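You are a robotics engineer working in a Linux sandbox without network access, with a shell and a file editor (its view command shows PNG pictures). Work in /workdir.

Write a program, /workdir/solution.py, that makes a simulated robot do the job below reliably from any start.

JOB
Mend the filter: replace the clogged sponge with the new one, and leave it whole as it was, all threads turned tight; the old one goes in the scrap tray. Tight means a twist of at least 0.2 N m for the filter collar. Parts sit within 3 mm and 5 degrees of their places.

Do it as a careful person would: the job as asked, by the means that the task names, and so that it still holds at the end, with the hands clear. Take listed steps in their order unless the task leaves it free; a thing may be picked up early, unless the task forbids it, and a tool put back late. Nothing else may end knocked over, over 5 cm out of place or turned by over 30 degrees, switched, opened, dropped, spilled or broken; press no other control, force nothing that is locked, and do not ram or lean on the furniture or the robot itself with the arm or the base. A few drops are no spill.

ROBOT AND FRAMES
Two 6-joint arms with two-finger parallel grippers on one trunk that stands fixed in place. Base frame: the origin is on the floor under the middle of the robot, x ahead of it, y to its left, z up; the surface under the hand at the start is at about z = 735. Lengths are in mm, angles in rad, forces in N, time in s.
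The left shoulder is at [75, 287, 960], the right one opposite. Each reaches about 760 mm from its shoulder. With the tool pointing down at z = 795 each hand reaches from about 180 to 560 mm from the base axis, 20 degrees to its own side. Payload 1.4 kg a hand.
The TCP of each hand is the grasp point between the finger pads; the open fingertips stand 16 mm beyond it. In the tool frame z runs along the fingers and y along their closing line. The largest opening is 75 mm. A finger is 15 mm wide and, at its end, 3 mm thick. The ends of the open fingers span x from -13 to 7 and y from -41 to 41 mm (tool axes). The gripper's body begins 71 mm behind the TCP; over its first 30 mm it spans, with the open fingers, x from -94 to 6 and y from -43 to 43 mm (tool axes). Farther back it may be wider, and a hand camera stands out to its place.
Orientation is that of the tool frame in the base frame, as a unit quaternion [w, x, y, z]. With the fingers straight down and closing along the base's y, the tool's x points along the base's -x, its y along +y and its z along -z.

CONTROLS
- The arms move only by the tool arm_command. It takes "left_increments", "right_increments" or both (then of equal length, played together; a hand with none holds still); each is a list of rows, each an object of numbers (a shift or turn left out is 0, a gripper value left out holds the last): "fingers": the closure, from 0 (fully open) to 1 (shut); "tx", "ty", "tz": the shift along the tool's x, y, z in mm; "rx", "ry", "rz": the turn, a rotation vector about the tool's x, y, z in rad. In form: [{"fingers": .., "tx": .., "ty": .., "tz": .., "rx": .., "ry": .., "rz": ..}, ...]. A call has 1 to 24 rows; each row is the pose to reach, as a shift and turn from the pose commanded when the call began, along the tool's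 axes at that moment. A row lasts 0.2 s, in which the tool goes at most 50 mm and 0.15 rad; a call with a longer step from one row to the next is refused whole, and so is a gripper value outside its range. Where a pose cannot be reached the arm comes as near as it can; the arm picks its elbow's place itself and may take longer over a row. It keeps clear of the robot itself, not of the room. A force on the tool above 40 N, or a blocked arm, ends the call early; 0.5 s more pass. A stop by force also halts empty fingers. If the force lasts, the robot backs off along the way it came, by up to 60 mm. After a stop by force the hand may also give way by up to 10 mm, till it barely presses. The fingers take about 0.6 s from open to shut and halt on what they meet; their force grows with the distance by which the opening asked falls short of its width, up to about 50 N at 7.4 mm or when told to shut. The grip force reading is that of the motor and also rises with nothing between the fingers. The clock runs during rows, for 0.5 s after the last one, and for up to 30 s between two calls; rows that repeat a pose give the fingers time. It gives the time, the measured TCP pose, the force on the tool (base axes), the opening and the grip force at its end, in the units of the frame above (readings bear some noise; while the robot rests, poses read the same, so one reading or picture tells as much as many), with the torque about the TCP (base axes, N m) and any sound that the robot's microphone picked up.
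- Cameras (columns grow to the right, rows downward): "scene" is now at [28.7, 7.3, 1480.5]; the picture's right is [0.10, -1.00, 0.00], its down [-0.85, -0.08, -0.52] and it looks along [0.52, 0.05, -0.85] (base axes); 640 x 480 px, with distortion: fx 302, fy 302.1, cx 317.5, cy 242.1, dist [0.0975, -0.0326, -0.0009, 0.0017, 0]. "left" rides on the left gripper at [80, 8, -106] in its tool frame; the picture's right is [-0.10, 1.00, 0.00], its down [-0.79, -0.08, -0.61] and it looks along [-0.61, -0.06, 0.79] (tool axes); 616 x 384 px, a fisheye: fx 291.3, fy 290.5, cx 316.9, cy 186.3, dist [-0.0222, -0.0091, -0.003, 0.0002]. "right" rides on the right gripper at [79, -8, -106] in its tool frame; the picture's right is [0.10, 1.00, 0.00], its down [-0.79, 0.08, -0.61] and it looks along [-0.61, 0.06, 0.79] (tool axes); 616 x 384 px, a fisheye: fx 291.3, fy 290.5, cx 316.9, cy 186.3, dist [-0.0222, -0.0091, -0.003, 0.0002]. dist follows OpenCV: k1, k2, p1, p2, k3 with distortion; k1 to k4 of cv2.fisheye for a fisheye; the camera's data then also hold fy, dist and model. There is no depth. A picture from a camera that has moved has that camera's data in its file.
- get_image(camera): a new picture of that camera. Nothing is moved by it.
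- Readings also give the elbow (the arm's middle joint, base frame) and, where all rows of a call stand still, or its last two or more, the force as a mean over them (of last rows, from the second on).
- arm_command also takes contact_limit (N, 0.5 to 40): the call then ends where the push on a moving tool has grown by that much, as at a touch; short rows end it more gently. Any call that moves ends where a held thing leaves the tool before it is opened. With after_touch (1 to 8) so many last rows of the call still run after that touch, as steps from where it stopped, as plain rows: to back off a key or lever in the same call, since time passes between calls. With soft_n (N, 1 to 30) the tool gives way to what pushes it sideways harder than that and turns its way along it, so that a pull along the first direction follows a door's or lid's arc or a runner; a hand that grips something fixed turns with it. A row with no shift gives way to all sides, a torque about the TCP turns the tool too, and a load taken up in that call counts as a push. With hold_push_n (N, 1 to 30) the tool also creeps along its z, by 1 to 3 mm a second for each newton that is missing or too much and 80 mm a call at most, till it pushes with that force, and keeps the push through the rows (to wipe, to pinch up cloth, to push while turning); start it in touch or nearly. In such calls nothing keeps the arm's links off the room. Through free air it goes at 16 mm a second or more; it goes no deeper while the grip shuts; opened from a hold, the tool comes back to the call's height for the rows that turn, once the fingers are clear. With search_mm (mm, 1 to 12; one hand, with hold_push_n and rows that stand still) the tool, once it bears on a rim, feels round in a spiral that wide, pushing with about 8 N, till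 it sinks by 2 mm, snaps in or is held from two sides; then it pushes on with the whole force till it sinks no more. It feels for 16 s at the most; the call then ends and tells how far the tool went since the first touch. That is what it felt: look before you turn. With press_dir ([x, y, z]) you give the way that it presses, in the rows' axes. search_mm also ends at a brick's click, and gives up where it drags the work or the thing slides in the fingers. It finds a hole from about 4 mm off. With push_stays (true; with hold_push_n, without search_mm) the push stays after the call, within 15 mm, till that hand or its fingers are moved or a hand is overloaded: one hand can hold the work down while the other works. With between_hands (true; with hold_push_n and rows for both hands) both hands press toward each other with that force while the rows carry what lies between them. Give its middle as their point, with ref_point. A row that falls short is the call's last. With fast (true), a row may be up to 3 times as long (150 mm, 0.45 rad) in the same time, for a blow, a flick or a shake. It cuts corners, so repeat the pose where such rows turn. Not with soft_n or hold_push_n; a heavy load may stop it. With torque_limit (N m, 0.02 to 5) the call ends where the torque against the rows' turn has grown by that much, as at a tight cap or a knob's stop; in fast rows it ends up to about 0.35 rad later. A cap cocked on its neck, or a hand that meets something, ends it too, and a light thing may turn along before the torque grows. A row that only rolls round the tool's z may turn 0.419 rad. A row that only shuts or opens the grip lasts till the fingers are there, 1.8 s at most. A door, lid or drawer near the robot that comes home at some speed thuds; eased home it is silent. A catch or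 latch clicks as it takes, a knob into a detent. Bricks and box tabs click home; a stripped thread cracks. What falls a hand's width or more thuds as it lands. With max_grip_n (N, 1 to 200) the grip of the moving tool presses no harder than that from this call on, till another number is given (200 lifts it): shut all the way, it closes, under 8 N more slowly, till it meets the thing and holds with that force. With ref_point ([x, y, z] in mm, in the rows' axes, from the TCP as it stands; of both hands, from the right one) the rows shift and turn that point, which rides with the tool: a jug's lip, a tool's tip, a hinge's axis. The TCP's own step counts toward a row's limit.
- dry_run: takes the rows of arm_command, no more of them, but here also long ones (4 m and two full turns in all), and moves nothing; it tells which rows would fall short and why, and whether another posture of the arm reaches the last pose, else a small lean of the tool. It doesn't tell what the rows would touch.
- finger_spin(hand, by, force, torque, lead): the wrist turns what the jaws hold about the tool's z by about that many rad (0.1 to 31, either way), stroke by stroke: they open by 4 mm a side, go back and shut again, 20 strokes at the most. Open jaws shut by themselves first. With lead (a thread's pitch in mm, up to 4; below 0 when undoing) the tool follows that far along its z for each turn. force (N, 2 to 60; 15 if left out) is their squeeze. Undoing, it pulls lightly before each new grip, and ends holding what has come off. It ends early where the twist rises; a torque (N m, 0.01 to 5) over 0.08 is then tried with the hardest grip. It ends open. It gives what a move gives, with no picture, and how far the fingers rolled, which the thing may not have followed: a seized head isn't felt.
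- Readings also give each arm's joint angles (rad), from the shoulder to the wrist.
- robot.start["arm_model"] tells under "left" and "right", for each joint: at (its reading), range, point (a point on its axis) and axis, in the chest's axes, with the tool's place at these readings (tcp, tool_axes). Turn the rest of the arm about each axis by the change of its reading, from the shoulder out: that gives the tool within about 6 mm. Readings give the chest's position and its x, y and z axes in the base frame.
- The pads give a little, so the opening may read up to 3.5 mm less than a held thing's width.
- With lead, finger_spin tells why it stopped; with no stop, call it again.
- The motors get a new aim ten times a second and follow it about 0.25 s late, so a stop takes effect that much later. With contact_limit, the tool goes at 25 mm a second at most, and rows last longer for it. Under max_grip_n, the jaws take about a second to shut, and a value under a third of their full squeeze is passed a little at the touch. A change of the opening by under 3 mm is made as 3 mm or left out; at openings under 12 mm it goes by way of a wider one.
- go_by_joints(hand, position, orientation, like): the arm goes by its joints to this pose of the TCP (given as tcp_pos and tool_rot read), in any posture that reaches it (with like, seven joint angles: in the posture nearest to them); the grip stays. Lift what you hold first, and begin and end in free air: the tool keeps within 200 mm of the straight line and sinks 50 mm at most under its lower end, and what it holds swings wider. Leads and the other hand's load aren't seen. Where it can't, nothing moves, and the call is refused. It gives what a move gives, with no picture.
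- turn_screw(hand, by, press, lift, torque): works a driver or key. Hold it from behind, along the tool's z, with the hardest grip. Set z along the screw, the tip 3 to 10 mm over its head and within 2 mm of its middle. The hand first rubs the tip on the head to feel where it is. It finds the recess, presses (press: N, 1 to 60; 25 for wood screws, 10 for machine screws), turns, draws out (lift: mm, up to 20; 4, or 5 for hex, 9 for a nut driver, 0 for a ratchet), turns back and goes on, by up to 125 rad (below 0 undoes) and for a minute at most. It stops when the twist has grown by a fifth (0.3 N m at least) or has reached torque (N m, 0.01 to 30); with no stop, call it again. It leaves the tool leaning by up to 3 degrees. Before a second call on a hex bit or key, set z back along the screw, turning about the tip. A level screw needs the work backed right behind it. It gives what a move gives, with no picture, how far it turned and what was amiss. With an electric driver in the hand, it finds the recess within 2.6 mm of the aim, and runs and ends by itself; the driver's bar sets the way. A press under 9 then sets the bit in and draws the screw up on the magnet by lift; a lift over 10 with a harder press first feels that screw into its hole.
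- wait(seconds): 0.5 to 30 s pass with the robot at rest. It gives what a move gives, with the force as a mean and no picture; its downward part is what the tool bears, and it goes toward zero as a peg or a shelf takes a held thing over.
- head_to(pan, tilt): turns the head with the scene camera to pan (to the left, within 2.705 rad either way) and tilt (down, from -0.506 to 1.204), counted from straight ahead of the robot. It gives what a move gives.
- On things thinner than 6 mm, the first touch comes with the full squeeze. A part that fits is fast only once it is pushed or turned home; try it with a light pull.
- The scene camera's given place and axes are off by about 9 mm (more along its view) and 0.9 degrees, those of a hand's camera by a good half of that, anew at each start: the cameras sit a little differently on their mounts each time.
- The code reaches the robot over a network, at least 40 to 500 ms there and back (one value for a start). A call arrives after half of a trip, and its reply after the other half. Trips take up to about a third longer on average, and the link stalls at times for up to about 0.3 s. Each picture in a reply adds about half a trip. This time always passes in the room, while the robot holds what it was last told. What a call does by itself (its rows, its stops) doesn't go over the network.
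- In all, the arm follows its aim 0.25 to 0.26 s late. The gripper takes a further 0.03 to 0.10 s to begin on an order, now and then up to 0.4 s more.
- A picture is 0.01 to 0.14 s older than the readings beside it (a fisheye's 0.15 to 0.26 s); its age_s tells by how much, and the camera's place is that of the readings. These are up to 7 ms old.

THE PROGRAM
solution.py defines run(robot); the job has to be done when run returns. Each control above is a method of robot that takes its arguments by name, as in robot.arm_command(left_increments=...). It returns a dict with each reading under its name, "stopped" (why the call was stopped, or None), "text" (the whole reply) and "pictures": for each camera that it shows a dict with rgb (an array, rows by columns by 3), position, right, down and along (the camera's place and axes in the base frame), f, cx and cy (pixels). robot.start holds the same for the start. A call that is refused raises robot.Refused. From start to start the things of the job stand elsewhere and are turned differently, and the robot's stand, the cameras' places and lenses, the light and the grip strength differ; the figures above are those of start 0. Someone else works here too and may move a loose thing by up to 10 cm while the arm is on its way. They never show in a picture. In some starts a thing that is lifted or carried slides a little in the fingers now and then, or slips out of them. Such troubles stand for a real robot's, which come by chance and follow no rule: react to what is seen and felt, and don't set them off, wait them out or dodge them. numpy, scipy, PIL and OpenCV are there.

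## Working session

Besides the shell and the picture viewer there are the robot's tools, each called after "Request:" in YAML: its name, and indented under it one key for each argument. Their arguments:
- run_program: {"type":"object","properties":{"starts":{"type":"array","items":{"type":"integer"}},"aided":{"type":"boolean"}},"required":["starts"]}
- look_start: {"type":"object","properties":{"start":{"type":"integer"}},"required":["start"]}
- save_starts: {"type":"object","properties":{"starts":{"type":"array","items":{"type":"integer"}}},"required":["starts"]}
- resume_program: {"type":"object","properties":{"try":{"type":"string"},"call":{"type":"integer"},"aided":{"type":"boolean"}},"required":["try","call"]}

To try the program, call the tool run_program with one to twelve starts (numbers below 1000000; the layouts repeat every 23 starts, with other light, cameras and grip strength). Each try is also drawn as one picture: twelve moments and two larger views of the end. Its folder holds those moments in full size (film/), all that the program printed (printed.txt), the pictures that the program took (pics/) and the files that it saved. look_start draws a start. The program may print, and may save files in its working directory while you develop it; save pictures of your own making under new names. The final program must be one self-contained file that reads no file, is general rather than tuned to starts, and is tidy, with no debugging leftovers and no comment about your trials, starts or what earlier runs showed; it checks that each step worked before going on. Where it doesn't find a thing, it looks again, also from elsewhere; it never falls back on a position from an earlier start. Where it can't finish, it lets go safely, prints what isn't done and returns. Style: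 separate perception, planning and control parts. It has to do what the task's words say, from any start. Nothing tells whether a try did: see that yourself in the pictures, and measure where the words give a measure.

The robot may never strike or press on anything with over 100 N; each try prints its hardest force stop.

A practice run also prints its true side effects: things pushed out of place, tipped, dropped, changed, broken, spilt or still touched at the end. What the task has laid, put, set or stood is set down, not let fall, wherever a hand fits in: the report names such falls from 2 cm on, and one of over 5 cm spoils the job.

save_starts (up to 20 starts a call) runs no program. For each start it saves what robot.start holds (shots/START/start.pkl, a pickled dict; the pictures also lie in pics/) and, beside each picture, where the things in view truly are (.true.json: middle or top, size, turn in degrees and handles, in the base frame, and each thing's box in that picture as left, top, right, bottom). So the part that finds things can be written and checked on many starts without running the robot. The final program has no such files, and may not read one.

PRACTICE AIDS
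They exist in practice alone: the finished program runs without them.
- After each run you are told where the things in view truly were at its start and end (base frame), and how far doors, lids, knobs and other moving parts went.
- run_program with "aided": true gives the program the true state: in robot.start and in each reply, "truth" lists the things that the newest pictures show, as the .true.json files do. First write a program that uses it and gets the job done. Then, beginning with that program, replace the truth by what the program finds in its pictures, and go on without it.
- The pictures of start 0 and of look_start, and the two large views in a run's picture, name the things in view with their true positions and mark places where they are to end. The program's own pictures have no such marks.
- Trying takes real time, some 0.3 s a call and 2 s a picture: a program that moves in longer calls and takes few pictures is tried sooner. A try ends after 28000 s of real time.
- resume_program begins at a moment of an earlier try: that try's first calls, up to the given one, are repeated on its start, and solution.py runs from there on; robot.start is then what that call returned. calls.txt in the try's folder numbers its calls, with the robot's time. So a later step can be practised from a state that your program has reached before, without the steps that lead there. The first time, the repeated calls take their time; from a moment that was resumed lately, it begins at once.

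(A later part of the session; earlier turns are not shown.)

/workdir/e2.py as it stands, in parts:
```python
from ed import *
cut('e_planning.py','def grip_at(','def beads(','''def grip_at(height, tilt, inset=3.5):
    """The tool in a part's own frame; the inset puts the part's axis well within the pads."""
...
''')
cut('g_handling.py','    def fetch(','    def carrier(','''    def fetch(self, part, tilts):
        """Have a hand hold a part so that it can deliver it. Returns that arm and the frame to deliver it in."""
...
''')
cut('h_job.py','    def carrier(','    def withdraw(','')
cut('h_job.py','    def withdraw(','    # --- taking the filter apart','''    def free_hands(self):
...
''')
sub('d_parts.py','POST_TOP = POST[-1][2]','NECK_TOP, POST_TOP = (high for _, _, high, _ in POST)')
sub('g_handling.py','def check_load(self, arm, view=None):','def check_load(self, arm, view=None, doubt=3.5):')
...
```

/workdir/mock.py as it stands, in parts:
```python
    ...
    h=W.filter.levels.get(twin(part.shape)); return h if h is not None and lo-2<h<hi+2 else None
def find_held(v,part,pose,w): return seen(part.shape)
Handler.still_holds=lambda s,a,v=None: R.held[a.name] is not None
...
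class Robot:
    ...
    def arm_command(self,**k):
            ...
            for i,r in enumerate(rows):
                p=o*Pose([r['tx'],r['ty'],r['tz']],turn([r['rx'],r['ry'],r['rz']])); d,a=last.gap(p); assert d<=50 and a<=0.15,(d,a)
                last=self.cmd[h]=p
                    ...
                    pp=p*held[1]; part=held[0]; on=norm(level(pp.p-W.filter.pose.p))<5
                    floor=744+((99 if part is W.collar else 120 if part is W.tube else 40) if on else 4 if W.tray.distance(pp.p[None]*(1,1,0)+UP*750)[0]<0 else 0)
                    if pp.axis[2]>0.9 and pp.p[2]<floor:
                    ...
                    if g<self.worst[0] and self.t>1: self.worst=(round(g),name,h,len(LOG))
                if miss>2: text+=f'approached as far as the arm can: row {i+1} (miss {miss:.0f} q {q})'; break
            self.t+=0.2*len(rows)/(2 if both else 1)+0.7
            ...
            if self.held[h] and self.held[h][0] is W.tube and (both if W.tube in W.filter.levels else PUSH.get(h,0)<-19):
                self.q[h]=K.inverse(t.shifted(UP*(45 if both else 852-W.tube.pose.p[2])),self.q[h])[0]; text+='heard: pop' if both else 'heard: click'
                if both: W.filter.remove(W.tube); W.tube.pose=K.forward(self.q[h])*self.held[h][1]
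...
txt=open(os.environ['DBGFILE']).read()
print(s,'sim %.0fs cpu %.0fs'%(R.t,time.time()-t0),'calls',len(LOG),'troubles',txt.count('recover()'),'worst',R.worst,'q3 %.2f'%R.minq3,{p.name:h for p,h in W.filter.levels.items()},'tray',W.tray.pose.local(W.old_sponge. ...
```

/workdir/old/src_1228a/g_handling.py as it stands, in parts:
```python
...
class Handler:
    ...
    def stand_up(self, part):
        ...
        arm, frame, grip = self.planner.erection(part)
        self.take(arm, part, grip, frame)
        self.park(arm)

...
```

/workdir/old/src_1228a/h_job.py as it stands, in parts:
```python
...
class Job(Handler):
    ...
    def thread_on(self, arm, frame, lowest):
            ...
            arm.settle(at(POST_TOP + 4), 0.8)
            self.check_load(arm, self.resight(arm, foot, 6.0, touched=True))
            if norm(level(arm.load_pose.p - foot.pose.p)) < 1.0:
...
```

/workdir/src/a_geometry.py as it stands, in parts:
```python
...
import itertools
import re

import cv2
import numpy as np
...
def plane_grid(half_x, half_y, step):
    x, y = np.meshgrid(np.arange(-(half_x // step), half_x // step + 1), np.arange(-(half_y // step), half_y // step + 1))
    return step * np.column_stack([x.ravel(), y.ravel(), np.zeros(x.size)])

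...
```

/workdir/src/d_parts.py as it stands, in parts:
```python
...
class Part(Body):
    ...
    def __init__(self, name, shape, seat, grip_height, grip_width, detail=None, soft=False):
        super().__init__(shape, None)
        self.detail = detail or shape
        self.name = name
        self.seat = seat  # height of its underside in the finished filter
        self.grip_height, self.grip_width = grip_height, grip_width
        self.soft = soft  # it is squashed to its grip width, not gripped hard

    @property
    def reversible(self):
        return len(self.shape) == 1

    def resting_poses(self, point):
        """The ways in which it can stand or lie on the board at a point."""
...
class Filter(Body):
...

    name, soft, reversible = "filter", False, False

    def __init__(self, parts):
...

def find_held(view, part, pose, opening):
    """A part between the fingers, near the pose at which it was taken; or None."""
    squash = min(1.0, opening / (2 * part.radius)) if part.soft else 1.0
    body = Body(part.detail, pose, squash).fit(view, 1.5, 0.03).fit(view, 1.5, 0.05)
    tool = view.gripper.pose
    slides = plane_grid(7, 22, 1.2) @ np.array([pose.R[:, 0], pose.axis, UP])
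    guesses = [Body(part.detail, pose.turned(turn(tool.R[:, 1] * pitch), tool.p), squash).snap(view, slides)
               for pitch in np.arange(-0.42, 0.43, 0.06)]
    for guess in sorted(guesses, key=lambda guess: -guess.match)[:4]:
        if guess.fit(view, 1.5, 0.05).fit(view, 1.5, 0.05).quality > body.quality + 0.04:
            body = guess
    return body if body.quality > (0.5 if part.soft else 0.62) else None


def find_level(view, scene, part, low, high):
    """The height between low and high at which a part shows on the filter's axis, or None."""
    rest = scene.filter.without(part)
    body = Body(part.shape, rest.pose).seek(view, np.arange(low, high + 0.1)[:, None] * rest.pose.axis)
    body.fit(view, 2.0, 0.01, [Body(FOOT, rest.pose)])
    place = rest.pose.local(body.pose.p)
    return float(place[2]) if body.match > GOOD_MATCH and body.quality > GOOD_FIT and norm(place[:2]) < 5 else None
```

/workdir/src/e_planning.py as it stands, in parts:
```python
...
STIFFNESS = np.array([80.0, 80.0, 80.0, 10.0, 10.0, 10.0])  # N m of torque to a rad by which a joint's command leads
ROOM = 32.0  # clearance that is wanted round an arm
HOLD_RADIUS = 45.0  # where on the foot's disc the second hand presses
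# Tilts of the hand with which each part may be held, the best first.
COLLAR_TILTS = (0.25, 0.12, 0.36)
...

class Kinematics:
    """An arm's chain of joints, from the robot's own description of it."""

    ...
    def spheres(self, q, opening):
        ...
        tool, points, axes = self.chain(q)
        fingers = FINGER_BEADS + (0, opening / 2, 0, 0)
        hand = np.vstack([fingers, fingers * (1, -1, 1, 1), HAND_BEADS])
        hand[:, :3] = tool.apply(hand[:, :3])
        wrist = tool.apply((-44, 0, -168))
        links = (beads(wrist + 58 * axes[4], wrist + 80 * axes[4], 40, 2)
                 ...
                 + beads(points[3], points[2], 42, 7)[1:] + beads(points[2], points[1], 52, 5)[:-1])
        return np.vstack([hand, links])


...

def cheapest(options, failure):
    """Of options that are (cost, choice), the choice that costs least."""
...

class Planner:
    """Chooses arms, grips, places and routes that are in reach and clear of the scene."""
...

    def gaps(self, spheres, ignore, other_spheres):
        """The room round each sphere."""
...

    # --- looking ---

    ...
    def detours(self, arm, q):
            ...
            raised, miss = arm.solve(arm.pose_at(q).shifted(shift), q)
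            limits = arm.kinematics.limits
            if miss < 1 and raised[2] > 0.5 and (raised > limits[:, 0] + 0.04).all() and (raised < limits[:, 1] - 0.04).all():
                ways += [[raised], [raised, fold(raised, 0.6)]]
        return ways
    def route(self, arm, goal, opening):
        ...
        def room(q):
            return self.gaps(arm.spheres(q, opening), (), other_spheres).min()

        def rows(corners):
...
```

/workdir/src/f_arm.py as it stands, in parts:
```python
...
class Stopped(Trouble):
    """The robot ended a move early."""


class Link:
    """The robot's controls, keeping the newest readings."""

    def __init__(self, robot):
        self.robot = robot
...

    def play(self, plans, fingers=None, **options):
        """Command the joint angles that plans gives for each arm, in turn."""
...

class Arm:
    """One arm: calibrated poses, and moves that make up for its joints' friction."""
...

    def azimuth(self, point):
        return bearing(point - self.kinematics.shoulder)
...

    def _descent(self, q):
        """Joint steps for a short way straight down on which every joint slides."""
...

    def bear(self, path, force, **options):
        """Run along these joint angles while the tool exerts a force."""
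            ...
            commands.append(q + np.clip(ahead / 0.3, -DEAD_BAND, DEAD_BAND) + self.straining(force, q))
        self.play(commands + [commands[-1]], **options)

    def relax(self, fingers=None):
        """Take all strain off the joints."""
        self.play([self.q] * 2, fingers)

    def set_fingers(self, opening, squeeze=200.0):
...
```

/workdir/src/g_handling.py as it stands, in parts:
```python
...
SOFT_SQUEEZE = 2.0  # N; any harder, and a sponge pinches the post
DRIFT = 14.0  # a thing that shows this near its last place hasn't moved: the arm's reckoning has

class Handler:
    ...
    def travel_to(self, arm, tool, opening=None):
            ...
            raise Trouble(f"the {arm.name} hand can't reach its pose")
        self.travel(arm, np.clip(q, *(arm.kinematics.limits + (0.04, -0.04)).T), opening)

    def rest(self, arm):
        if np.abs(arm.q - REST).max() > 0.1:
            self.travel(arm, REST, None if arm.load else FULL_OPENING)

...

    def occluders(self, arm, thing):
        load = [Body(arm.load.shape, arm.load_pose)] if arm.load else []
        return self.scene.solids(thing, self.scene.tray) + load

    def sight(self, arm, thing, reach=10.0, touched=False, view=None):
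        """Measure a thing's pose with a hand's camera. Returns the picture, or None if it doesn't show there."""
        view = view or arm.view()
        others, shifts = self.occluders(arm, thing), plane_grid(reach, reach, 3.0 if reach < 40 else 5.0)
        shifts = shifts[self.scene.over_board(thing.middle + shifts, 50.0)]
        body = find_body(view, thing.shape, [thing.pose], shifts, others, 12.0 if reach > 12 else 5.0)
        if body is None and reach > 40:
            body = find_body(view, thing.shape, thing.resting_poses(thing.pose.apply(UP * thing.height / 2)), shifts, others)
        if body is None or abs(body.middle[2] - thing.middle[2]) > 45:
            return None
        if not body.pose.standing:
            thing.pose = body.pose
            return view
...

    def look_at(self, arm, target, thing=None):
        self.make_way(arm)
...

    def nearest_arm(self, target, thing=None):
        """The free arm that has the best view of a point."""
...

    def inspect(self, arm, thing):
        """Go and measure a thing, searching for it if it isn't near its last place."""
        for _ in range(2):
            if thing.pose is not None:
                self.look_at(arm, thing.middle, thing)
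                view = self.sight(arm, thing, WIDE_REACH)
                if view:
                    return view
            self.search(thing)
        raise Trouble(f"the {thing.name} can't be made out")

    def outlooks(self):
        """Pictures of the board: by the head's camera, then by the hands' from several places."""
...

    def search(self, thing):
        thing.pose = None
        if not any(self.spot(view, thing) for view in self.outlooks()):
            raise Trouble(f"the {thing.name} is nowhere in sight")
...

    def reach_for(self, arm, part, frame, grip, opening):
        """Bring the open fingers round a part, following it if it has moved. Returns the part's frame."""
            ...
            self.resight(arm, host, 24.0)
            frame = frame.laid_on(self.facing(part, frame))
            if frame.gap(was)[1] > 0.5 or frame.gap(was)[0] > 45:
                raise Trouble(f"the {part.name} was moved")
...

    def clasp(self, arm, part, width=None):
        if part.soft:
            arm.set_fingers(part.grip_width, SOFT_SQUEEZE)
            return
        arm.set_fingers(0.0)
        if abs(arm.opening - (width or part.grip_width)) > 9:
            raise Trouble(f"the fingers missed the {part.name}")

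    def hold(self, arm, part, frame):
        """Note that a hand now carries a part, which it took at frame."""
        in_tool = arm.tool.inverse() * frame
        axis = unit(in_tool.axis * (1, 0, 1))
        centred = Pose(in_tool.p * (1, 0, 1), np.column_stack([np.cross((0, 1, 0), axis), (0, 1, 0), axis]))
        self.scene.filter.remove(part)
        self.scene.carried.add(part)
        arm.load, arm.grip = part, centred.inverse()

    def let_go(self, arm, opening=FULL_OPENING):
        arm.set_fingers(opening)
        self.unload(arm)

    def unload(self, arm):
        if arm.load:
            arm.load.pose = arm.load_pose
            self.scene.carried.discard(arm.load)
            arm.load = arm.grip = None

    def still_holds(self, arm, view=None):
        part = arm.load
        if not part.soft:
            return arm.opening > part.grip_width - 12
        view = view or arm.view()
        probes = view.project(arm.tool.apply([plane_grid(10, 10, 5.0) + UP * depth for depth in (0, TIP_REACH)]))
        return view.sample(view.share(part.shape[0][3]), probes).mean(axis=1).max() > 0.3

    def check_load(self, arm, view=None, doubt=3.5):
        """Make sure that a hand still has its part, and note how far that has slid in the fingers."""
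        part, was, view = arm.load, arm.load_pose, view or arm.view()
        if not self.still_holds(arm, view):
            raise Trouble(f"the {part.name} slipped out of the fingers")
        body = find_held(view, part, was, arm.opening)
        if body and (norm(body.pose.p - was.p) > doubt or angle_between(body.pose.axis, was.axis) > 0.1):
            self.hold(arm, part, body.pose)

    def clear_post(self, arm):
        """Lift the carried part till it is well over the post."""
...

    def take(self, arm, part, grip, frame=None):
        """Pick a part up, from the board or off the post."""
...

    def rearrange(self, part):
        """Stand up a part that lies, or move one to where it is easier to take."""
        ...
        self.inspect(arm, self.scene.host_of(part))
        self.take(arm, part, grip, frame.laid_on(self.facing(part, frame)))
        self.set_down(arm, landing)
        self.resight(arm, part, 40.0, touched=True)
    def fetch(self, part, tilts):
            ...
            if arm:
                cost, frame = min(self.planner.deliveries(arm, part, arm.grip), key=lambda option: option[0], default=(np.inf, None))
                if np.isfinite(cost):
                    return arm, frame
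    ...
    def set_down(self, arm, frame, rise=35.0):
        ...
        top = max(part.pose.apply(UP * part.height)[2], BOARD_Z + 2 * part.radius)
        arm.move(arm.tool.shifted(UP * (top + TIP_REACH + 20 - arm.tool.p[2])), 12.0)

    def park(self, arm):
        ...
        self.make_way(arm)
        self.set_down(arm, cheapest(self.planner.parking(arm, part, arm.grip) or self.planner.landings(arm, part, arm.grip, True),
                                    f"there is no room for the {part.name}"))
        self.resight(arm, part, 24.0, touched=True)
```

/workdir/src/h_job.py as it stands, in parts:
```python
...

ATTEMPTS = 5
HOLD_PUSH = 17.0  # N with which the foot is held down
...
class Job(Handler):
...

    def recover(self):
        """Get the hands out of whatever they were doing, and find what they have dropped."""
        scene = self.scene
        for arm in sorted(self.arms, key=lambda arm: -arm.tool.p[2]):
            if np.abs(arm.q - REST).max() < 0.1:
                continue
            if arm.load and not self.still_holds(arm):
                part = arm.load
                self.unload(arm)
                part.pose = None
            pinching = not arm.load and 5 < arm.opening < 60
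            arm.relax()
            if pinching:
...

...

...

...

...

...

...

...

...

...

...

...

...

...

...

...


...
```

```bash
cd /workdir && cp -r src old/src_1228c && cat > e1.py <<'EOF'
from ed import *
# ---------- a
sub('a_geometry.py','import re\n','import re\nfrom contextlib import suppress\n')
sub('a_geometry.py','''    x, y = np.meshgrid(np.arange(-(half_x // step), half_x // step + 1), np.arange(-(half_y // step), half_y // step + 1))
''','''    x, y = np.meshgrid(*(np.arange(-(half // step), half // step + 1) for half in (half_x, half_y)))
''')
s=open('src/a_geometry.py').read()
s+='''

class Spheres:
    """Spheres (x, y, z, radius) that can hide things from a camera."""

    def __init__(self, spheres):
        self.centres, self.radii = spheres[:, :3], spheres[:, 3]

    def hits(self, origin, rays):
        along = rays @ (self.centres - origin).T
        aside = ((self.centres - origin) ** 2).sum(axis=1) - along ** 2
        return np.where((aside < self.radii ** 2) & (along > 0), along, np.inf).min(axis=1), None
'''
open('src/a_geometry.py','w').write(s)
# ---------- d
sub('d_parts.py','''        self.detail = detail or shape
        self.name = name
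''','''        self.name, self.detail = name, detail
''')
sub('d_parts.py','''    name, soft, reversible = "filter", False, False
''','''    name, detail, soft, reversible = "filter", None, False, False
''')
cut('d_parts.py','def find_held(',None,'''def find_held(view, part, pose, opening):
    """A part between the fingers, near the pose at which it was taken; or None."""
    shape, squash = part.detail or part.shape, min(1.0, opening / (2 * part.radius)) if part.soft else 1.0
    body = Body(shape, pose, squash).fit(view, 1.5, 0.03).fit(view, 1.5, 0.05)
    tool = view.gripper.pose
    slides = plane_grid(7, 22, 1.2) @ np.array([pose.R[:, 0], pose.axis, UP])
    guesses = [Body(shape, pose.turned(turn(tool.R[:, 1] * pitch), tool.p), squash).snap(view, slides)
               for pitch in np.arange(-0.42, 0.43, 0.06)]
    for guess in sorted(guesses, key=lambda guess: -guess.match)[:4]:
        if guess.fit(view, 1.5, 0.05).fit(view, 1.5, 0.05).quality > body.quality + 0.04:
            body = guess
    return body if body.quality > (0.5 if part.soft else 0.62) else None


def fills_fingers(view, part):
    """Whether a part's colour shows between the fingers."""
    probes = view.project(view.gripper.pose.apply([plane_grid(10, 10, 5.0) + UP * depth for depth in (0, 15, 30)]))
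    return view.sample(view.share(part.shape[0][3]), probes).mean(axis=1).max() > 0.3


def find_level(view, scene, part, low, high):
    """The height between low and high at which a part shows on the filter's axis, or None."""
    foot = scene.filter.pose
    body = Body(part.shape, foot).seek(view, np.arange(low, high + 0.1)[:, None] * foot.axis)
    body.fit(view, 2.0, 0.01, [Body(FOOT + POST, foot)])
    place = foot.local(body.pose.p)
    return float(place[2]) if body.match > GOOD_MATCH and body.quality > GOOD_FIT and norm(place[:2]) < 5 else None
''')
# ---------- e
sub('e_planning.py','HOLD_RADIUS = 45.0','HOLD_RADIUS = 43.0')
sub('e_planning.py','''# Tilts of the hand with''','''# By its own readings, the robot keeps a hand out of this box and this far from the shoulder.
KEEP_OUT, SHOULDER_RADIUS = Box(Pose((0, 0, 432)), (163, 433, 432)), 72.0
# Tilts of the hand with''')
sub('e_planning.py','''class Kinematics:
''','''def hand_spheres(tool, opening):
    fingers = FINGER_BEADS + (0, opening / 2, 0, 0)
    hand = np.vstack([fingers, fingers * (1, -1, 1, 1), HAND_BEADS])
    return np.column_stack([tool.apply(hand[:, :3]), hand[:, 3]])


class Kinematics:
''')
sub('e_planning.py','''        fingers = FINGER_BEADS + (0, opening / 2, 0, 0)
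        hand = np.vstack([fingers, fingers * (1, -1, 1, 1), HAND_BEADS])
        hand[:, :3] = tool.apply(hand[:, :3])
        wrist''','''        wrist''')
sub('e_planning.py','''        return np.vstack([hand, links])
''','''        return np.vstack([hand_spheres(tool, opening), links])

    def own_room(self, q, opening):
        """The room between the hand and the robot's body, as the robot itself reckons it."""
        hand = hand_spheres(self.forward(q), opening)
        from_shoulder = np.linalg.norm(hand[:, :3] - self.shoulder, axis=1) - SHOULDER_RADIUS
        return (np.minimum(KEEP_OUT.distance(hand[:, :3]), from_shoulder) - hand[:, 3]).min()

    def margin(self, q):
        """How far the joint that is nearest to its end is from it."""
        return np.minimum(q - self.limits[:, 0], self.limits[:, 1] - q).min()

    def within_limits(self, q):
        return np.clip(q, *(self.limits + (0.03, -0.03)).T)
''')
cut('e_planning.py','    def gaps(self','    # --- looking','''    def gaps(self, arm, spheres, ignore, other_spheres):
        """The room round each of an arm's spheres."""
        centres = spheres[:, :3]
        room = np.min([solid.distance(centres - arm.shift if solid in TRUNK else centres)
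                       for solid in self.scene.solids(*ignore)] + [centres[:, 2] - BOARD_Z], axis=0)
        return np.minimum(room - spheres[:, 3], sphere_gaps(spheres, other_spheres) - 8)

    def rate(self, arm, tool, opening, ignore=(), seed=None):
        """The cost of a pose with the other arm at rest (inf if it can't be had), and its joint angles."""
        if seed is None:
            seed = np.array([-arm.side * arm.azimuth(tool.p), 0.6, 1.6, 0.7, 1.57, 0])
        q, miss = arm.solve(tool, seed)
        margin = arm.kinematics.margin(q)
        if miss > 1 or margin < 0.06 or q[2] < LEAST_BEND:
            return np.inf, q
        spheres, own_room = arm.spheres(q, opening), arm.kinematics.own_room(q, opening)
        gaps = self.gaps(arm, spheres, ignore, self.other(arm).spheres(REST, FULL_OPENING))
        wanted = np.clip(0.25 * np.linalg.norm(spheres[:, :3] - tool.p, axis=1), 2, ROOM)
        shortages = [(0.2 - margin) / 0.1, (1.0 - q[2]) / 0.25, (wanted - gaps).max() / 8, (18 - own_room) / 5]
        return (float((np.maximum(shortages, 0) ** 2).sum()) if gaps.min() > -1 and own_room > 2 else np.inf), q

''')
sub('e_planning.py','''ROOM = 32.0''','''LEAST_BEND = 0.5  # of the elbow
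ROOM = 32.0''')
sub('e_planning.py','''            limits = arm.kinematics.limits
            if miss < 1 and raised[2] > 0.5 and (raised > limits[:, 0] + 0.04).all() and (raised < limits[:, 1] - 0.04).all():
''','''            if miss < 1 and raised[2] > LEAST_BEND and arm.kinematics.margin(raised) > 0.04:
''')
sub('e_planning.py','''            return self.gaps(arm.spheres(q, opening), (), other_spheres).min()
''','''            return min(self.gaps(arm, arm.spheres(q, opening), (), other_spheres).min(),
                       arm.kinematics.own_room(q, opening) + ROOM - 18)
''')
# ---------- f
sub('f_arm.py','''    """The robot ended a move early."""

''','''    """The robot ended a move early."""


class FellShort(Stopped):
    """It did so because it couldn't reach a pose."""

''')
cut('f_arm.py','    def play(self, plans','class Arm:','''    def play(self, plans, fingers=None, leeway=2, **options):
        """Command the joint angles that plans gives for each arm, in turn.

        A row that falls only a little short is passed over, leeway times at most.
        """
        arms, spaced = list(plans), []
        last = np.array([arm.q + arm.lead for arm in arms])
        for command in np.stack([arm.kinematics.within_limits(plans[arm]) for arm in arms], axis=1):
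            steps = [arm.kinematics.forward(a).gap(arm.kinematics.forward(b)) for arm, a, b in zip(arms, last, command)]
            count = int(1.1 * np.max(np.array(steps) / (ROW_SHIFT, ROW_TURN))) + 1
            spaced += list(np.linspace(last, command, count + 1)[1:])
            last = command
        part = np.array_split(spaced, (len(spaced) - 1) // MAX_ROWS + 1)[0]
        rows = {f"{arm.name}_increments": arm.rows(part[:, i], fingers) for i, arm in enumerate(arms)}
        reply = self.call("arm_command", **rows, **options)
        short = re.search(r"as far as the arm can: row (\\d+)(?:.*short by ([\\d.]+) mm and ([\\d.]+))?", reply["text"])
        done = int(short[1]) if short else len(part)
        for i, arm in enumerate(arms):
            arm.lead = part[done - 1, i] - arm.q
        if reply["stopped"]:
            for arm in self.arms:
                arm.lead = np.zeros(6)
            # Foam that gives way in the grip is taken for lost, though the fingers are still round it.
            lost = re.search(r"row (\\d+).*left the tool", reply["stopped"])
            if not lost or arms[0].opening < 30:
                raise Stopped(reply["stopped"])
            done = int(lost[1])
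        elif short and not (leeway and short[2] and float(short[2]) <= 6 and float(short[3]) <= 0.04):
            raise FellShort("a pose was out of reach")
        if done < len(spaced):
            rest = {arm: np.array(spaced)[done:, i] for i, arm in enumerate(arms)}
            self.play(rest, fingers, leeway - bool(short), **options)


''')
sub('f_arm.py','''    def azimuth(self, point):''','''    @property
    def resting(self):
        return np.abs(self.q - REST).max() < 0.1

    def azimuth(self, point):''')
sub('f_arm.py','''    def _descent(self, q):''','''    def retreat(self, way, pace=12.0):
        """Draw the hand away as far along a way as the arm can go."""
        path = [self.q]
        for share in np.linspace(0, 1, int(norm(way) / pace) + 2)[1:]:
            q = self.solve(self.tool.shifted(share * way), path[-1])[0]
            q[2] = max(q[2], min(self.q[2], LEAST_BEND))
            path.append(q)
        with suppress(FellShort):
            self.follow(path[1:])

    def _descent(self, q):''')
sub('f_arm.py','''    def bear(self, path, force, **options):''','''    def bear(self, path, force):''')
sub('f_arm.py','''        self.play(commands + [commands[-1]], **options)

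    def relax(self, fingers=None):
        """Take all strain off the joints."""
        self.play([self.q] * 2, fingers)
''','''        self.play(commands + [commands[-1]])

    def relax(self):
        """Take all strain off the joints."""
        self.play([self.q] * 2)
''')
# ---------- g
sub('g_handling.py','''DRIFT = 14.0''','''FIRST_SQUEEZE = 18.0  # N with which the fingers meet a loose hard part
DRIFT = 14.0''')
sub('g_handling.py','''        self.travel(arm, np.clip(q, *(arm.kinematics.limits + (0.04, -0.04)).T), opening)
''','''        self.travel(arm, arm.kinematics.within_limits(q), opening)
''')
sub('g_handling.py','''        if np.abs(arm.q - REST).max() > 0.1:
''','''        if not arm.resting:
''')
cut('g_handling.py','    def occluders(','        if body is None or abs(','''    def occluders(self, arm, thing):
        other = self.planner.other(arm)
        return (self.scene.solids(thing, self.scene.tray)
                + ([Body(arm.load.shape, arm.load_pose)] if arm.load else [])
                + ([] if other.resting else [Spheres(other.spheres(other.q, other.opening))]))

    def sight(self, arm, thing, reach=10.0, touched=False, view=None):
        """Measure a thing's pose with a hand's camera. Returns the picture, or None if it doesn't show there."""
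        view = view or arm.view()
        others, shifts = self.occluders(arm, thing), plane_grid(reach, reach, 3.0 if reach < 40 else 5.0)
        shifts = shifts[self.scene.over_board(thing.middle + shifts, 50.0)]
        body = find_body(view, thing.shape, [thing.pose], shifts, others, 12.0 if reach > 12 else 5.0,
                         detail=thing.detail)
        if body is None and reach > 40:
            body = find_body(view, thing.shape, thing.resting_poses(thing.middle), shifts, others, detail=thing.detail)
''')
cut('g_handling.py','    def look_at(','    def nearest_arm(','''    def look_at(self, arm, target, thing=None, anew=False):
        """Point a hand's camera at a target; with anew, from elsewhere than where it is."""
        self.make_way(arm)
        options = [(cost + 9 * (anew and np.abs(q - arm.q).max() < 0.6), q)
                   for cost, q in self.planner.viewpoints(arm, target, thing)]
        self.travel(arm, cheapest(options, "there is no place to look from"), None if arm.load else FULL_OPENING)

''')
cut('g_handling.py','    def inspect(self','    def outlooks(','''    def inspect(self, arm, thing):
        """Go and measure a thing. If it doesn't show near its last place from two sides, it counts as lost."""
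        for anew in (False, True):
            self.look_at(arm, thing.middle, thing, anew)
            view = self.sight(arm, thing, WIDE_REACH)
            if view:
                return view
        thing.pose = None
        raise Trouble(f"the {thing.name} can't be made out")

''')
sub('g_handling.py','''    def search(self, thing):
        thing.pose = None
''','''    def search(self, thing):
''')
cut('g_handling.py','    def reach_for(','            frame = frame.laid_on(self.facing(part, frame))\n            if frame.gap(was)[1]','''    def reach_for(self, arm, part, frame, grip, opening, pinned=False):
        """Bring the open fingers round a part, following it if it has moved. Returns the part's frame.

        A part that is pinned down can't have gone, even if it doesn't show.
        """
        host, look = self.scene.host_of(part), self.sight if pinned else self.resight
        rise = (part.height if frame.standing else part.radius) + TIP_REACH + 18 - ((frame * grip).p - frame.p)[2]
        for _ in range(3):
            was = frame
            self.travel_to(arm, (frame * grip).shifted(UP * rise), opening)
            look(arm, host, 24.0)
''')
cut('g_handling.py','    def clasp(','    def hold(','''    def clasp(self, arm, part, width=None):
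        """Close the fingers: on a sponge to its grip width, on a hard part with all their force."""
        if part.soft:
            arm.set_fingers(part.grip_width, SOFT_SQUEEZE)
            for _ in range(3):
                if arm.opening > part.grip_width + 0.2:
                    self.link.call("wait", seconds=0.5)
            return
        if part is not self.scene.filter and part not in self.scene.filter.levels:
            with suppress(Stopped):
                arm.set_fingers(0.0, FIRST_SQUEEZE)
        try:
            arm.set_fingers(0.0)
        except Stopped:  # the jolt of the fingers can read as a push on the tool
            arm.set_fingers(0.0)
        if abs(arm.opening - (width or part.grip_width)) > 9:
            raise Trouble(f"the fingers missed the {part.name}")

''')
cut('g_handling.py','    def still_holds(','    def clear_post(','''    def still_holds(self, arm, view=None):
        """Whether a hand still has its part. Notes how far that has slid in the fingers."""
        part = arm.load
        if not part.soft and arm.opening < part.grip_width - 12:
            return False
        view = view or arm.view()
        body = find_held(view, part, arm.load_pose, arm.opening)
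        if body:
            self.hold(arm, part, body.pose)
        return body is not None or not part.soft or fills_fingers(view, part)

    def check_load(self, arm, view=None):
        if not self.still_holds(arm, view):
            raise Trouble(f"the {arm.load.name} slipped out of the fingers")

''')
cut('g_handling.py','    def take(self','    def rearrange(','''    def grasp(self, arm, part, frame, grip):
        """Close a hand on a part that is at about this frame. Returns the frame at which it was found."""
        self.make_way(arm)
        frame = self.reach_for(arm, part, frame.laid_on(self.facing(part, frame)), grip,
                               min(FULL_OPENING, part.grip_width + 30))
        self.clasp(arm, part)
        return frame

    def take(self, arm, part, grip, frame=None):
        """Pick a part up, from the board or off the post."""
        on_post = part in self.scene.filter.levels
        rise, ignore = self.planner.pick_arguments(part)
        frame = frame or cheapest(self.planner.stations(arm, self.scene.pose_of(part), grip, rise, ignore),
                                  f"the {part.name} is out of reach")
        self.hold(arm, part, self.grasp(arm, part, frame, grip))
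        if on_post:
            return self.clear_post(arm)
        arm.retreat(UP * rise, 7.0)
        self.check_load(arm)

''')
sub('g_handling.py','''        self.take(arm, part, grip, frame.laid_on(self.facing(part, frame)))
''','''        self.take(arm, part, grip, frame)
''')
sub('g_handling.py','''                cost, frame = min(self.planner.deliveries(arm, part, arm.grip), key=lambda option: option[0], default=(np.inf, None))
''','''                cost, frame = best_of(self.planner.deliveries(arm, part, arm.grip))
''')
sub('g_handling.py','''        arm.move(arm.tool.shifted(UP * (top + TIP_REACH + 20 - arm.tool.p[2])), 12.0)
''','''        arm.retreat(UP * (top + TIP_REACH + 20 - arm.tool.p[2]))
''')
sub('g_handling.py','''        self.set_down(arm, cheapest(self.planner.parking(arm, part, arm.grip) or self.planner.landings(arm, part, arm.grip, True),
                                    f"there is no room for the {part.name}"))
''','''        places = self.planner.parking(arm, part, arm.grip) or self.planner.landings(arm, part, arm.grip, True)
        self.set_down(arm, cheapest(places, f"there is no room for the {part.name}"))
''')
cut('e_planning.py','def cheapest(','class Planner','''def best_of(options):
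    """Of options that are (cost, choice), the one that costs least."""
    return min(options, key=lambda option: option[0], default=(np.inf, None))


def cheapest(options, failure):
    """The choice that costs least; a Trouble if none can be had."""
    cost, choice = best_of(options)
    if np.isinf(cost):
        raise Trouble(failure)
    return choice


''')
# ---------- h
sub('h_job.py','ATTEMPTS = 5','ATTEMPTS = 6')
cut('h_job.py','    def recover(','    def retrieve(','''    def recover(self):
        """Get the hands out of whatever they were doing, the upper one first, and find what has gone missing."""
        scene = self.scene
        busy = sorted((arm for arm in self.arms if not arm.resting), key=lambda arm: -arm.tool.p[2])
        for arm in busy:
            arm.relax()
        for arm in busy if scene.board else ():
            self.extricate(arm)
            if arm is not busy[-1]:
                self.rest(arm)
        for thing in (scene.filter, *scene.parts) if scene.board else ():
            if thing.pose is None and thing not in scene.filter.levels:
                self.retrieve(thing)

    def extricate(self, arm):
        """Let go of anything that isn't being carried, and raise the hand higher than the filter."""
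        part = arm.load
        if part and not self.still_holds(arm):
            self.unload(arm)
            part.pose = None
        if not arm.load and 5 < arm.opening < STROKE_OPENING:
            arm.set_fingers(min(FULL_OPENING, arm.opening + 20))
        lowest = arm.load_pose.p[2] if arm.load else arm.tool.p[2] - TIP_REACH
        rise = min(BOARD_Z + self.scene.filter.height + 15 - lowest, 100.0)
        if rise > 0:
            arm.retreat(UP * rise, 10.0)

''')
cut('h_job.py','    def retrieve(','    def free_hands(','''    def retrieve(self, thing):
        """Find a thing that has gone missing. A part may be on the post."""
        scene = self.scene
        if thing is not scene.filter:
            view = self.inspect(self.nearest_arm(scene.filter.middle, scene.filter), scene.filter)
            height = find_level(view, scene, thing, thing.seat - 2, POST_TOP + 2)
            if height is not None:
                return scene.filter.add(thing, height)
        self.search(thing)

''')
sub('h_job.py','''        arm.move(arm.tool.shifted(UP * (foot.height - height + TIP_REACH + 22)), 12.0)
''','''        arm.retreat(UP * (foot.height - height + TIP_REACH + 22))
''')
cut('h_job.py','        frame = self.reach_for(puller','    def press_foot(','''        frame = self.reach_for(puller, tube, frame.laid_on(scene.pose_of(tube)), grip, 45.0, pinned=True)
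        self.clasp(puller, tube)
        gripped = puller.tool
        loose = self.tug(holder, pressing, puller)
        puller.relax()
        if loose:
            self.hold(puller, tube, puller.tool * gripped.inverse() * frame)
        holder.relax()
        holder.retreat(UP * (35 if loose else 12) + 0.6 * level(holder.tool.p - scene.filter.pose.p))
        if not loose:
            puller.move(gripped.shifted(-UP * 2), 3.0)
            raise Trouble("the lift tube doesn't come off")
        self.clear_post(puller)

    def tug(self, holder, pressing, puller):
        """Pull in ever harder pulses, as long as the foot is held down. Returns whether the tube came off."""
        gripping, start = puller.q, puller.tool.p[2]
        self.link.sounds = ""
        with suppress(Stopped):
            for peak in (24, 30, 36, 42, 48):
                pulls = np.minimum([14, 25, 36, 48, 48, 48, 36, 25, 14], peak)
                pushes = np.maximum(0.8 * np.r_[pulls[1:], 14], HOLD_PUSH)
                self.link.play({puller: [gripping + puller.straining(UP * pull, gripping) for pull in pulls],
                                holder: [pressing + holder.straining(-UP * push, pressing) for push in pushes]})
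                if "pop" in self.link.sounds or not self.presses_foot(holder):
                    break
                if puller.tool.p[2] - start > 20:
                    return True
        return "pop" in self.link.sounds

    def presses_foot(self, arm):
        tip = self.scene.filter.pose.local(arm.tool.apply((0, 0, TIP_REACH)))
        return -5 < tip[2] - FOOT[0][2] < 7 and abs(norm(tip[:2]) - HOLD_RADIUS) < 9.5

''')
cut('h_job.py','            out = cheapest([(self.planner.rate(arm, over','    def collar_frame(','''            outs = [(self.planner.rate(arm, over(out, up), 0.0)[0] - out / 40, out) for out in range(0, widest + 1, 10)]
            self.travel_to(arm, over(cheapest(outs, "the foot is out of reach"), up), 0.0)
            self.resight(arm, foot, reach)
            if foot.pose.gap(was)[0] > 20:
                raise Trouble("the filter was moved")
        arm.settle(over(2, 20), 1.5)
        self.sight(arm, foot)
        arm.settle(over(0, 2), 1.5, 3.0)
        touch = arm.q
        arm.play([touch + arm.straining(-UP * push, touch) for push in HOLD_PUSH * np.array([0.3, 0.6, 0.9, 1, 1])])
        if not self.presses_foot(arm):
            raise Trouble("the fingertips missed the foot")
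        return touch

''')
sub('h_job.py','''        arm.set_fingers(STROKE_OPENING)
        self.unload(arm)
''','''        arm.set_fingers(STROKE_OPENING)
''')
sub('h_job.py','self.check_load(arm, self.resight(arm, foot, 6.0, touched=True), 0.0)','self.check_load(arm, self.resight(arm, foot, 6.0, touched=True))')
cut('h_job.py','        for radius in (0.0, 2.5, 4.0):','    def load_height(','''        for radius in (0.0, 2.5, 4.0):
            if radius:
                spiral = [radius * np.sin(np.pi * share) ** 0.5 * heading(14 * share) for share in np.linspace(0, 1, 19)]
                arm.follow(arm.trace(at(rim - 7, aside) for aside in spiral))
            else:
                arm.move(at(max(rim - 10, goal)), 2.5)
            self.check_load(arm)
            if self.load_height(arm) < rim - 3.5:
                break
        else:
            raise Trouble(f"the {arm.load.name} catches on the post")
        if goal < rim - 10:
            arm.move(at(goal), 4.0)
            self.check_load(arm)
        part, grip = arm.load, arm.grip
        foot.add(part, max(self.load_height(arm), part.seat))
        self.unload(arm)
        return grip

''')
sub('h_job.py','''        """Lower the carried part over the post, past the height of a rim that it may catch on, towards a goal."""
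''','''        """Lower the carried part over the post, past the height of a rim that it may catch on, towards a goal.

        From then on the part counts as the filter's. Returns the grip by which the hand still has it.
        """
''')
cut('h_job.py','    def measure(','    def screw_down(','''    def measure(self, arm, part):
        """Look at the filter and note a part's height on it. The part is left out of the filter's own fit."""
        scene = self.scene
        scene.filter.remove(part)
        try:
            view = self.resight(arm, scene.filter, 15.0, touched=True)
        finally:
            part.pose = None
        height = find_level(view, scene, part, part.seat - 3, POST_TOP + 4)
        if height is None:
            raise Trouble(f"the {part.name} doesn't show on the post")
        scene.filter.add(part, height)
        return height

    def fit_new_sponge(self):
        scene, sponge = self.scene, self.scene.new_sponge
        if scene.filter.levels.get(sponge, np.inf) > sponge.seat + 5:
            self.ready_filter()
            arm, frame = self.fetch(sponge, SPONGE_TILTS)
            self.thread_on(arm, frame, NECK_TOP, sponge.seat - 5)
            arm.relax()
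            arm.set_fingers(FULL_OPENING)
            arm.retreat(UP * 75)
            if self.measure(arm, sponge) > sponge.seat + 5:
                raise Trouble("the new sponge doesn't go down the post")
        scene.filter.add(sponge, sponge.seat)

    def fit_collar(self):
        scene, collar = self.scene, self.scene.collar
        if collar in scene.filter.levels:
            arm, grip, start, end = self.come_to_collar(clockwise=True)
        else:
            self.ready_filter()
            arm, frame = self.fetch(collar, COLLAR_TILTS)
            end, start = cheapest(self.planner.sweeps(arm, arm.grip), "no hand can turn the collar")
            grip = self.thread_on(arm, frame, NECK_TOP, THREAD_TOP - 4)
            self.home = scene.filter.pose.p
            self.stroke(arm, grip, start, end, 5.0)
            self.swing_back(arm, grip, end, start)
            grip = grip_at(collar.grip_height, np.arcsin(grip.axis[0]))
        self.screw_down(arm, grip, start, end)
        arm.retreat(UP * 30)

''')
cut('h_job.py','    def fit_tube(','\n\ndef run(robot)','''    def fit_tube(self):
        scene, tube = self.scene, self.scene.tube
        self.ready_filter()
        self.link.sounds = ""
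        if tube in scene.filter.levels:
            options = [(cost, (arm, frame, grip)) for arm in self.arms for cost, frame, grip, _ in self.planner.pulls(arm)]
            arm, frame, grip = cheapest(options, "no hand can get at the lift tube")
            self.inspect(arm, scene.filter)
            self.grasp(arm, tube, frame, grip)
        else:
            arm, frame = self.fetch(tube, TUBE_TILTS)
            grip = self.thread_on(arm, frame, POST_TOP, POST_TOP - 10)
        if not (self.push_home(arm) or self.lifts_foot(arm, tube, grip)):
            self.hold(arm, tube, arm.tool * grip.inverse())
            raise Trouble("the lift tube doesn't hold")
        scene.filter.add(tube, tube.seat)
        arm.relax()
        arm.set_fingers(tube.grip_width + 30)
        arm.retreat(UP * 55)
        if self.measure(arm, tube) > tube.seat + 3.5:
            raise Trouble("the lift tube isn't home")

    def push_home(self, arm):
        """Push the gripped tube down harder and harder. Returns whether it was heard to snap in."""
        tube = self.scene.tube
        seated = arm.tool.shifted(UP * (tube.seat - self.scene.filter.levels[tube]))
        nearly = arm.trace([seated.shifted(UP * 3)])
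        try:
            for push in (8, 14, 20, 26, 32, 38, 44):
                arm.bear(nearly * 3, -UP * push)
                if "snap" in self.link.sounds:
                    break
        except Stopped:
            arm.move(seated.shifted(-UP * 3), 4.0)
        arm.relax()
        return "snap" in self.link.sounds
''')
EOF
./py e1.py && grep -n "let_go\|np.abs(arm.q - REST" src/*.py; sed -i "s/heard: click/heard: snap/; s/^Handler.still_holds=.*/def fills_fingers(v,part): return False/" mock.py && python3 - <<'EOF'
s=open('/workdir/mock.py').read()
s=s.replace("def find_held(v,part,pose,w): return seen(part.shape)","def find_held(v,part,pose,w): return seen(part.shape) if any(h and h[0] is twin(part.shape) for h in R.held.values()) else None")
s=s.replace("p=o*Pose(","p=o*Pose(",1)
s=s.replace("                if miss>2: text+=","                self.own=min(getattr(self,'own',(99,)),(round(K.own_room(q,self.w[h])),len(LOG)))\n                if miss>2: text+=")
s=s.replace("'worst',R.worst,","'worst',R.worst,'own',R.own,")
open('/workdir/mock.py','w').write(s)
EOF
(./py mock.py 0 & ./py mock.py 5; wait) 2>&1 | tail -20
```

```text
src/g_handling.py:237:    def let_go(self, arm, opening=FULL_OPENING):
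src/g_handling.py:338:        self.let_go(arm, min(FULL_OPENING, part.grip_width + 30))
Gave up because the lift tube catches on the post. Not done: push the lift tube home.
0 sim 655s cpu 30s calls 340 troubles 5 worst (0, 'filter', 'right', 17) own (88, 107) q3 0.82 {'new sponge': 40.0, 'collar': 90.0} tray [ 0.1 -0.1]
Gave up because the lift tube catches on the post. Not done: push the lift tube home.
5 sim 707s cpu 32s calls 382 troubles 5 worst (0, 'filter', 'left', 26) own (9, 156) q3 1.07 {'new sponge': 40.0, 'collar': 90.0} tray [ 0.3 -0. ]
```

```bash
cd /workdir && cat > e2.py <<'EOF'
from ed import *
cut('g_handling.py','    def let_go(','    def unload(','')
sub('g_handling.py','''        self.let_go(arm, min(FULL_OPENING, part.grip_width + 30))
''','''        arm.set_fingers(part.clear_width)
        self.unload(arm)
''')
sub('g_handling.py','''        frame = self.reach_for(arm, part, frame.laid_on(self.facing(part, frame)), grip,
                               min(FULL_OPENING, part.grip_width + 30))
''','''        frame = self.reach_for(arm, part, frame.laid_on(self.facing(part, frame)), grip, part.clear_width)
''')
sub('g_handling.py','''        if arm.load:
            arm.load.pose = arm.load_pose
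            self.scene.carried.discard(arm.load)
            arm.load = arm.grip = None
''','''        arm.load.pose = arm.load_pose
        self.scene.carried.discard(arm.load)
        arm.load = arm.grip = None
''')
sub('d_parts.py','''        self.soft = soft''','''        self.clear_width = min(FULL_OPENING, grip_width + 30)
        self.soft = soft''')
sub('h_job.py','arm.set_fingers(tube.grip_width + 30)','arm.set_fingers(tube.clear_width)')
sub('./mock.py','120 if part is W.tube','112 if part is W.tube')
EOF
./py e2.py; for s in 0 1 6 11; do (./py mock.py $s & ./py mock.py $((s+12)) ; wait) 2>&1 | tail -20; done; (./py mock.py 5 drop:lift drop:new & ./py mock.py 3 drop:collar drop:clogged; wait) 2>&1 | tail
```

```text
0 sim 536s cpu 23s calls 271 troubles 0 worst (0, 'filter', 'right', 17) own (88, 107) q3 0.74 {'new sponge': 40.0, 'collar': 90.0, 'lift tube': 108.0} tray [ 0.1 -0.1]
12 sim 544s cpu 23s calls 274 troubles 0 worst (-1, 'filter', 'left', 18) own (33, 12) q3 0.92 {'new sponge': 40.0, 'collar': 90.0, 'lift tube': 108.0} tray [ 0.1 -0. ]
13 sim 531s cpu 25s calls 271 troubles 0 worst (0, 'filter', 'left', 17) own (47, 163) q3 0.86 {'new sponge': 40.0, 'collar': 90.0, 'lift tube': 108.0} tray [-0.  -0.1]
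1 sim 557s cpu 28s calls 287 troubles 0 worst (0, 'filter', 'right', 32) own (25, 122) q3 0.86 {'new sponge': 40.0, 'collar': 90.0, 'lift tube': 108.0} tray [-0.  -0.1]
18 sim 565s cpu 25s calls 295 troubles 0 worst (0, 'filter', 'right', 17) own (89, 174) q3 0.83 {'new sponge': 40.0, 'collar': 90.0, 'lift tube': 108.0} tray [ 0.1 -0.1]
Gave up because the clogged sponge couldn't be picked up. Not done: put the clogged sponge in the scrap tray; put the new sponge on; screw the collar on tight; push the lift tube home.
6 sim 1461s cpu 245s calls 986 troubles 5 worst (0, 'filter', 'right', 25) own (26, 267) q3 1.24 {} tray [  10.1 -220.1]
23 sim 538s cpu 31s calls 272 troubles 0 worst (0, 'filter', 'right', 17) own (88, 108) q3 0.75 {'new sponge': 40.0, 'collar': 90.0, 'lift tube': 108.0} tray [-0.  -0.1]
11 sim 562s cpu 31s calls 293 troubles 0 worst (0, 'filter', 'right', 17) own (55, 34) q3 0.78 {'new sponge': 40.0, 'collar': 90.0, 'lift tube': 108.0} tray [-12.5  -5.8]
3 sim 644s cpu 52s calls 333 troubles 2 worst (0, 'filter', 'left', 17) own (28, 11) q3 1.06 {'new sponge': 40.0, 'collar': 90.0, 'lift tube': 108.0} tray [0.1 0.1]
Gave up because the right hand can't reach its pose. Not done: put the new sponge on; screw the collar on tight; push the lift tube home.
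5 sim 492s cpu 101s calls 276 troubles 6 worst (0, 'filter', 'left', 26) own (5, 155) q3 1.07 {} tray [ 0.3 -0. ]
```

```bash
cd /workdir && grep -nE "transfer|rearrang|TROUBLE|scrap_old" tmp/mock6.txt | head -20 | cut -c1-200; echo; sed -n '/fit_new_sponge/,$p' tmp/mock5.txt | head -50 | cut -c1-220
```

```text
80:[122 243s] scrap_old_sponge()
83:[124 249s]  = transfer(clogged sponge, (0.25, 0.40, 0.55, 0.70, 0.85, 0.10)) None
86:[126 254s]  = transfer(clogged sponge, (0.25, 0.40, 0.55, 0.70, 0.85, 0.10)) None
87:[126 254s]  rearrange(clogged sponge)
88:[126 254s]   = rearrangement(clogged sponge) (left, [-2.  0. 36.]/[0. 0.], [243.5 166.  784. ]/[0. 0.], [375.2 223.4 744. ]/[0. 0.])
101:[144 282s]  = transfer(clogged sponge, (0.25, 0.40, 0.55, 0.70, 0.85, 0.10)) None
104:[146 285s]  = transfer(clogged sponge, (0.25, 0.40, 0.55, 0.70, 0.85, 0.10)) None
105:[146 285s]  rearrange(clogged sponge)
106:[146 285s]   = rearrangement(clogged sponge) (left, [-2.  0. 36.]/[0. 0.], [375.5 224.1 744. ]/[0. 0.], [375.2 223.4 744. ]/[0. 0.])
119:[164 309s]  = transfer(clogged sponge, (0.25, 0.40, 0.55, 0.70, 0.85, 0.10)) None
122:[166 312s]  = transfer(clogged sponge, (0.25, 0.40, 0.55, 0.70, 0.85, 0.10)) None
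123:[166 312s]  rearrange(clogged sponge)
124:[166 312s]   = rearrangement(clogged sponge) (left, [-2.  0. 36.]/[0. 0.], [375.3 223.4 744. ]/[0. 0.], [375.2 223.4 744. ]/[0. 0.])
137:[184 337s]  = transfer(clogged sponge, (0.25, 0.40, 0.55, 0.70, 0.85, 0.10)) None
140:[186 340s]  = transfer(clogged sponge, (0.25, 0.40, 0.55, 0.70, 0.85, 0.10)) None
141:[186 340s]  rearrange(clogged sponge)
142:[186 340s]   = rearrangement(clogged sponge) (left, [-2.  0. 36.]/[0. 0.], [375.3 223.3 744. ]/[0. 0.], [375.2 223.4 744. ]/[0. 0.])
155:[204 364s]  = transfer(clogged sponge, (0.25, 0.40, 0.55, 0.70, 0.85, 0.10)) None
158:[206 367s]  = transfer(clogged sponge, (0.25, 0.40, 0.55, 0.70, 0.85, 0.10)) None
159:[206 367s]  rearrange(clogged sponge)

[143 279s] fit_new_sponge()
[143 279s]  = transfer(new sponge, (0.25, 0.40, 0.55, 0.70, 0.85, 0.10)) None
[143 279s]  inspect(right, new sponge)
[145 285s]   = sight(right, new sponge, 135.00) ok Body([ 169. -448.  744.]/[0. 0.] m0.80 q0.80) -> [ 169. -448.  744.] sh[0.5 0.1] 
[145 285s]  = transfer(new sponge, (0.25, 0.40, 0.55, 0.70, 0.85, 0.10)) None
[145 285s]  rearrange(new sponge)
[145 285s]   = rearrangement(new sponge) (right, [-2.  0. 36.]/[-24.9  -0. ], [ 169. -448.  744.]/[0. 0.], [ 304.5 -334.6  744. ]/[0. 0.])
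[145 285s]   inspect(right, new sponge)
[147 287s]    = sight(right, new sponge, 135.00) ok Body([ 169. -448.  744.]/[0. 0.] m0.80 q0.80) -> [ 169. -448.  744.] sh[0.5 0.1] 
[147 287s]   take(right, new sponge, [-2.  0. 36.]/[-24.9  -0. ], [ 169. -448.  744.]/[0. 0.])
[149 292s]    = sight(right, new sponge, 24.00, False, View) ok Body([ 169. -448.  744.]/[0. 0.] m0.80 q0.80) -> [ 169. -448.  744.] sh[0.5 0.1] 
[151 296s]    = settle([ 167.3 -447.   780. ]/[-21.4  12.7], 1.50) err [-0.   0.1 -0. ] 0.001
[152 296s]    = sight(right, new sponge, 6.00) ok Body([ 169. -448.  744.]/[0. 0.] m0.80 q0.80) -> [ 169. -448.  744.] sh[0.5 0.1] 
[153 297s]    = clasp(right, new sponge) r [ 167.3 -446.8  780. ] F[0 0 0] T[0 0 0] w55.0 g0
[154 300s]    TROUBLE in take : the held thing left the tool
[154 300s] recover()
[156 302s]  held new sponge w 0.0 None  
[157 304s]  retrieve(new sponge)
[157 304s]   inspect(right, filter)
[159 308s]    = sight(right, filter, 135.00) ok Body([ 236.3 -197.1  744. ]/[0. 0.] m0.80 q0.80) -> [ 236.3 -197.1  744. ] sh[0.5 0.1] 
[159 308s]   level new sponge None None 
[159 308s]   search(new sponge)
[161 312s]    = spot(View, new sponge) True Body([ 236.3 -197.1  744. ]/[0. 0.] m0.80 q0.80) -> [ 178.9 -471.4  773. ]/[-21.9  52.9]
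[161 312s] fit_new_sponge()
[161 312s]  = transfer(new sponge, (0.25, 0.40, 0.55, 0.70, 0.85, 0.10)) None
[161 312s]  inspect(right, new sponge)
[163 316s]   = sight(right, new sponge, 135.00) ok Body([ 178.9 -471.4  773. ]/[-21.9  52.9] m0.80 q0.80) -> [ 178.9 -471.4  773. ] sh[0.5 0.1] 
[163 316s]  = transfer(new sponge, (0.25, 0.40, 0.55, 0.70, 0.85, 0.10)) None
[163 316s]  rearrange(new sponge)
[163 316s]   = rearrangement(new sponge) (right, [-0.   0.  27.5]/[52.3  0. ], [ 159.8 -425.2  773. ]/[ 21.9 -52.9], [ 346.9 -292.2  757.2]/[26.1  0.7])
[163 316s]   inspect(right, new sponge)
[165 318s]    = sight(right, new sponge, 135.00) ok Body([ 178.9 -471.4  773. ]/[-21.9  52.9] m0.80 q0.80) -> [ 178.9 -471.4  773. ] sh[0.5 0.1] 
[165 318s]   take(right, new sponge, [-0.   0.  27.5]/[52.3  0. ], [ 159.8 -425.2  773. ]/[ 21.9 -52.9])
[167 322s]    = sight(right, new sponge, 24.00, False, View) ok Body([ 178.9 -471.4  773. ]/[-21.9  52.9] m0.80 q0.80) -> [ 178.9 -471.4  773. ] sh[0.5 0.1] 
[169 327s]    = settle([ 170.3 -450.6  773. ]/[-9.  21.6], 1.50) err [-0.1  0.1 -0.1] 0.000
[170 327s]    = sight(right, new sponge, 6.00) ok Body([ 178.9 -471.4  773. ]/[-21.9  52.9] m0.80 q0.80) -> [ 178.9 -471.4  773. ] sh[0.5 0.1] 
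[171 328s]    = clasp(right, new sponge) r [ 170.2 -450.5  772.9] F[0 0 0] T[0 0 0] w55.0 g0
[173 331s]    held new sponge w 55.0 q0.80 [ 0.  0. 50.]/[0. 0.]  
[173 331s]   set_down(right, [ 346.9 -292.2  757.2]/[26.1  0.7])
[173 331s]    TROUBLE in set_down : the right hand can't reach its pose
[173 331s] recover()
[175 333s]  held new sponge w 55.0 q0.80 [0. 0. 0.]/[0. 0.]  
[176 335s] fit_new_sponge()
[176 335s]  park(right)
[176 335s]   set_down(right, [ 315.8 -312.3  773. ]/[-25.9 -51.1])
[179 342s]    held new sponge w 55.0 q0.80 [-0.   1.   0.2]/[-0.  0.]  
[184 352s]   = set_down  r [ 305.8 -332.6  838.3] F[0 0 0] T[0 0 0] w75.0 g0 
[185 352s]   = sight(right, new sponge, 24.00, True, View) ok Body([ 315.  -312.1  768.2]/[-25.9 -51.1] m0.80 q0.80) -> [ 315.  -312.1  768.2] sh[0.5 0.1] 
[185 352s]  = transfer(new sponge, (0.25, 0.40, 0.55, 0.70, 0.85, 0.10)) None
[185 352s]  inspect(right, new sponge)
```

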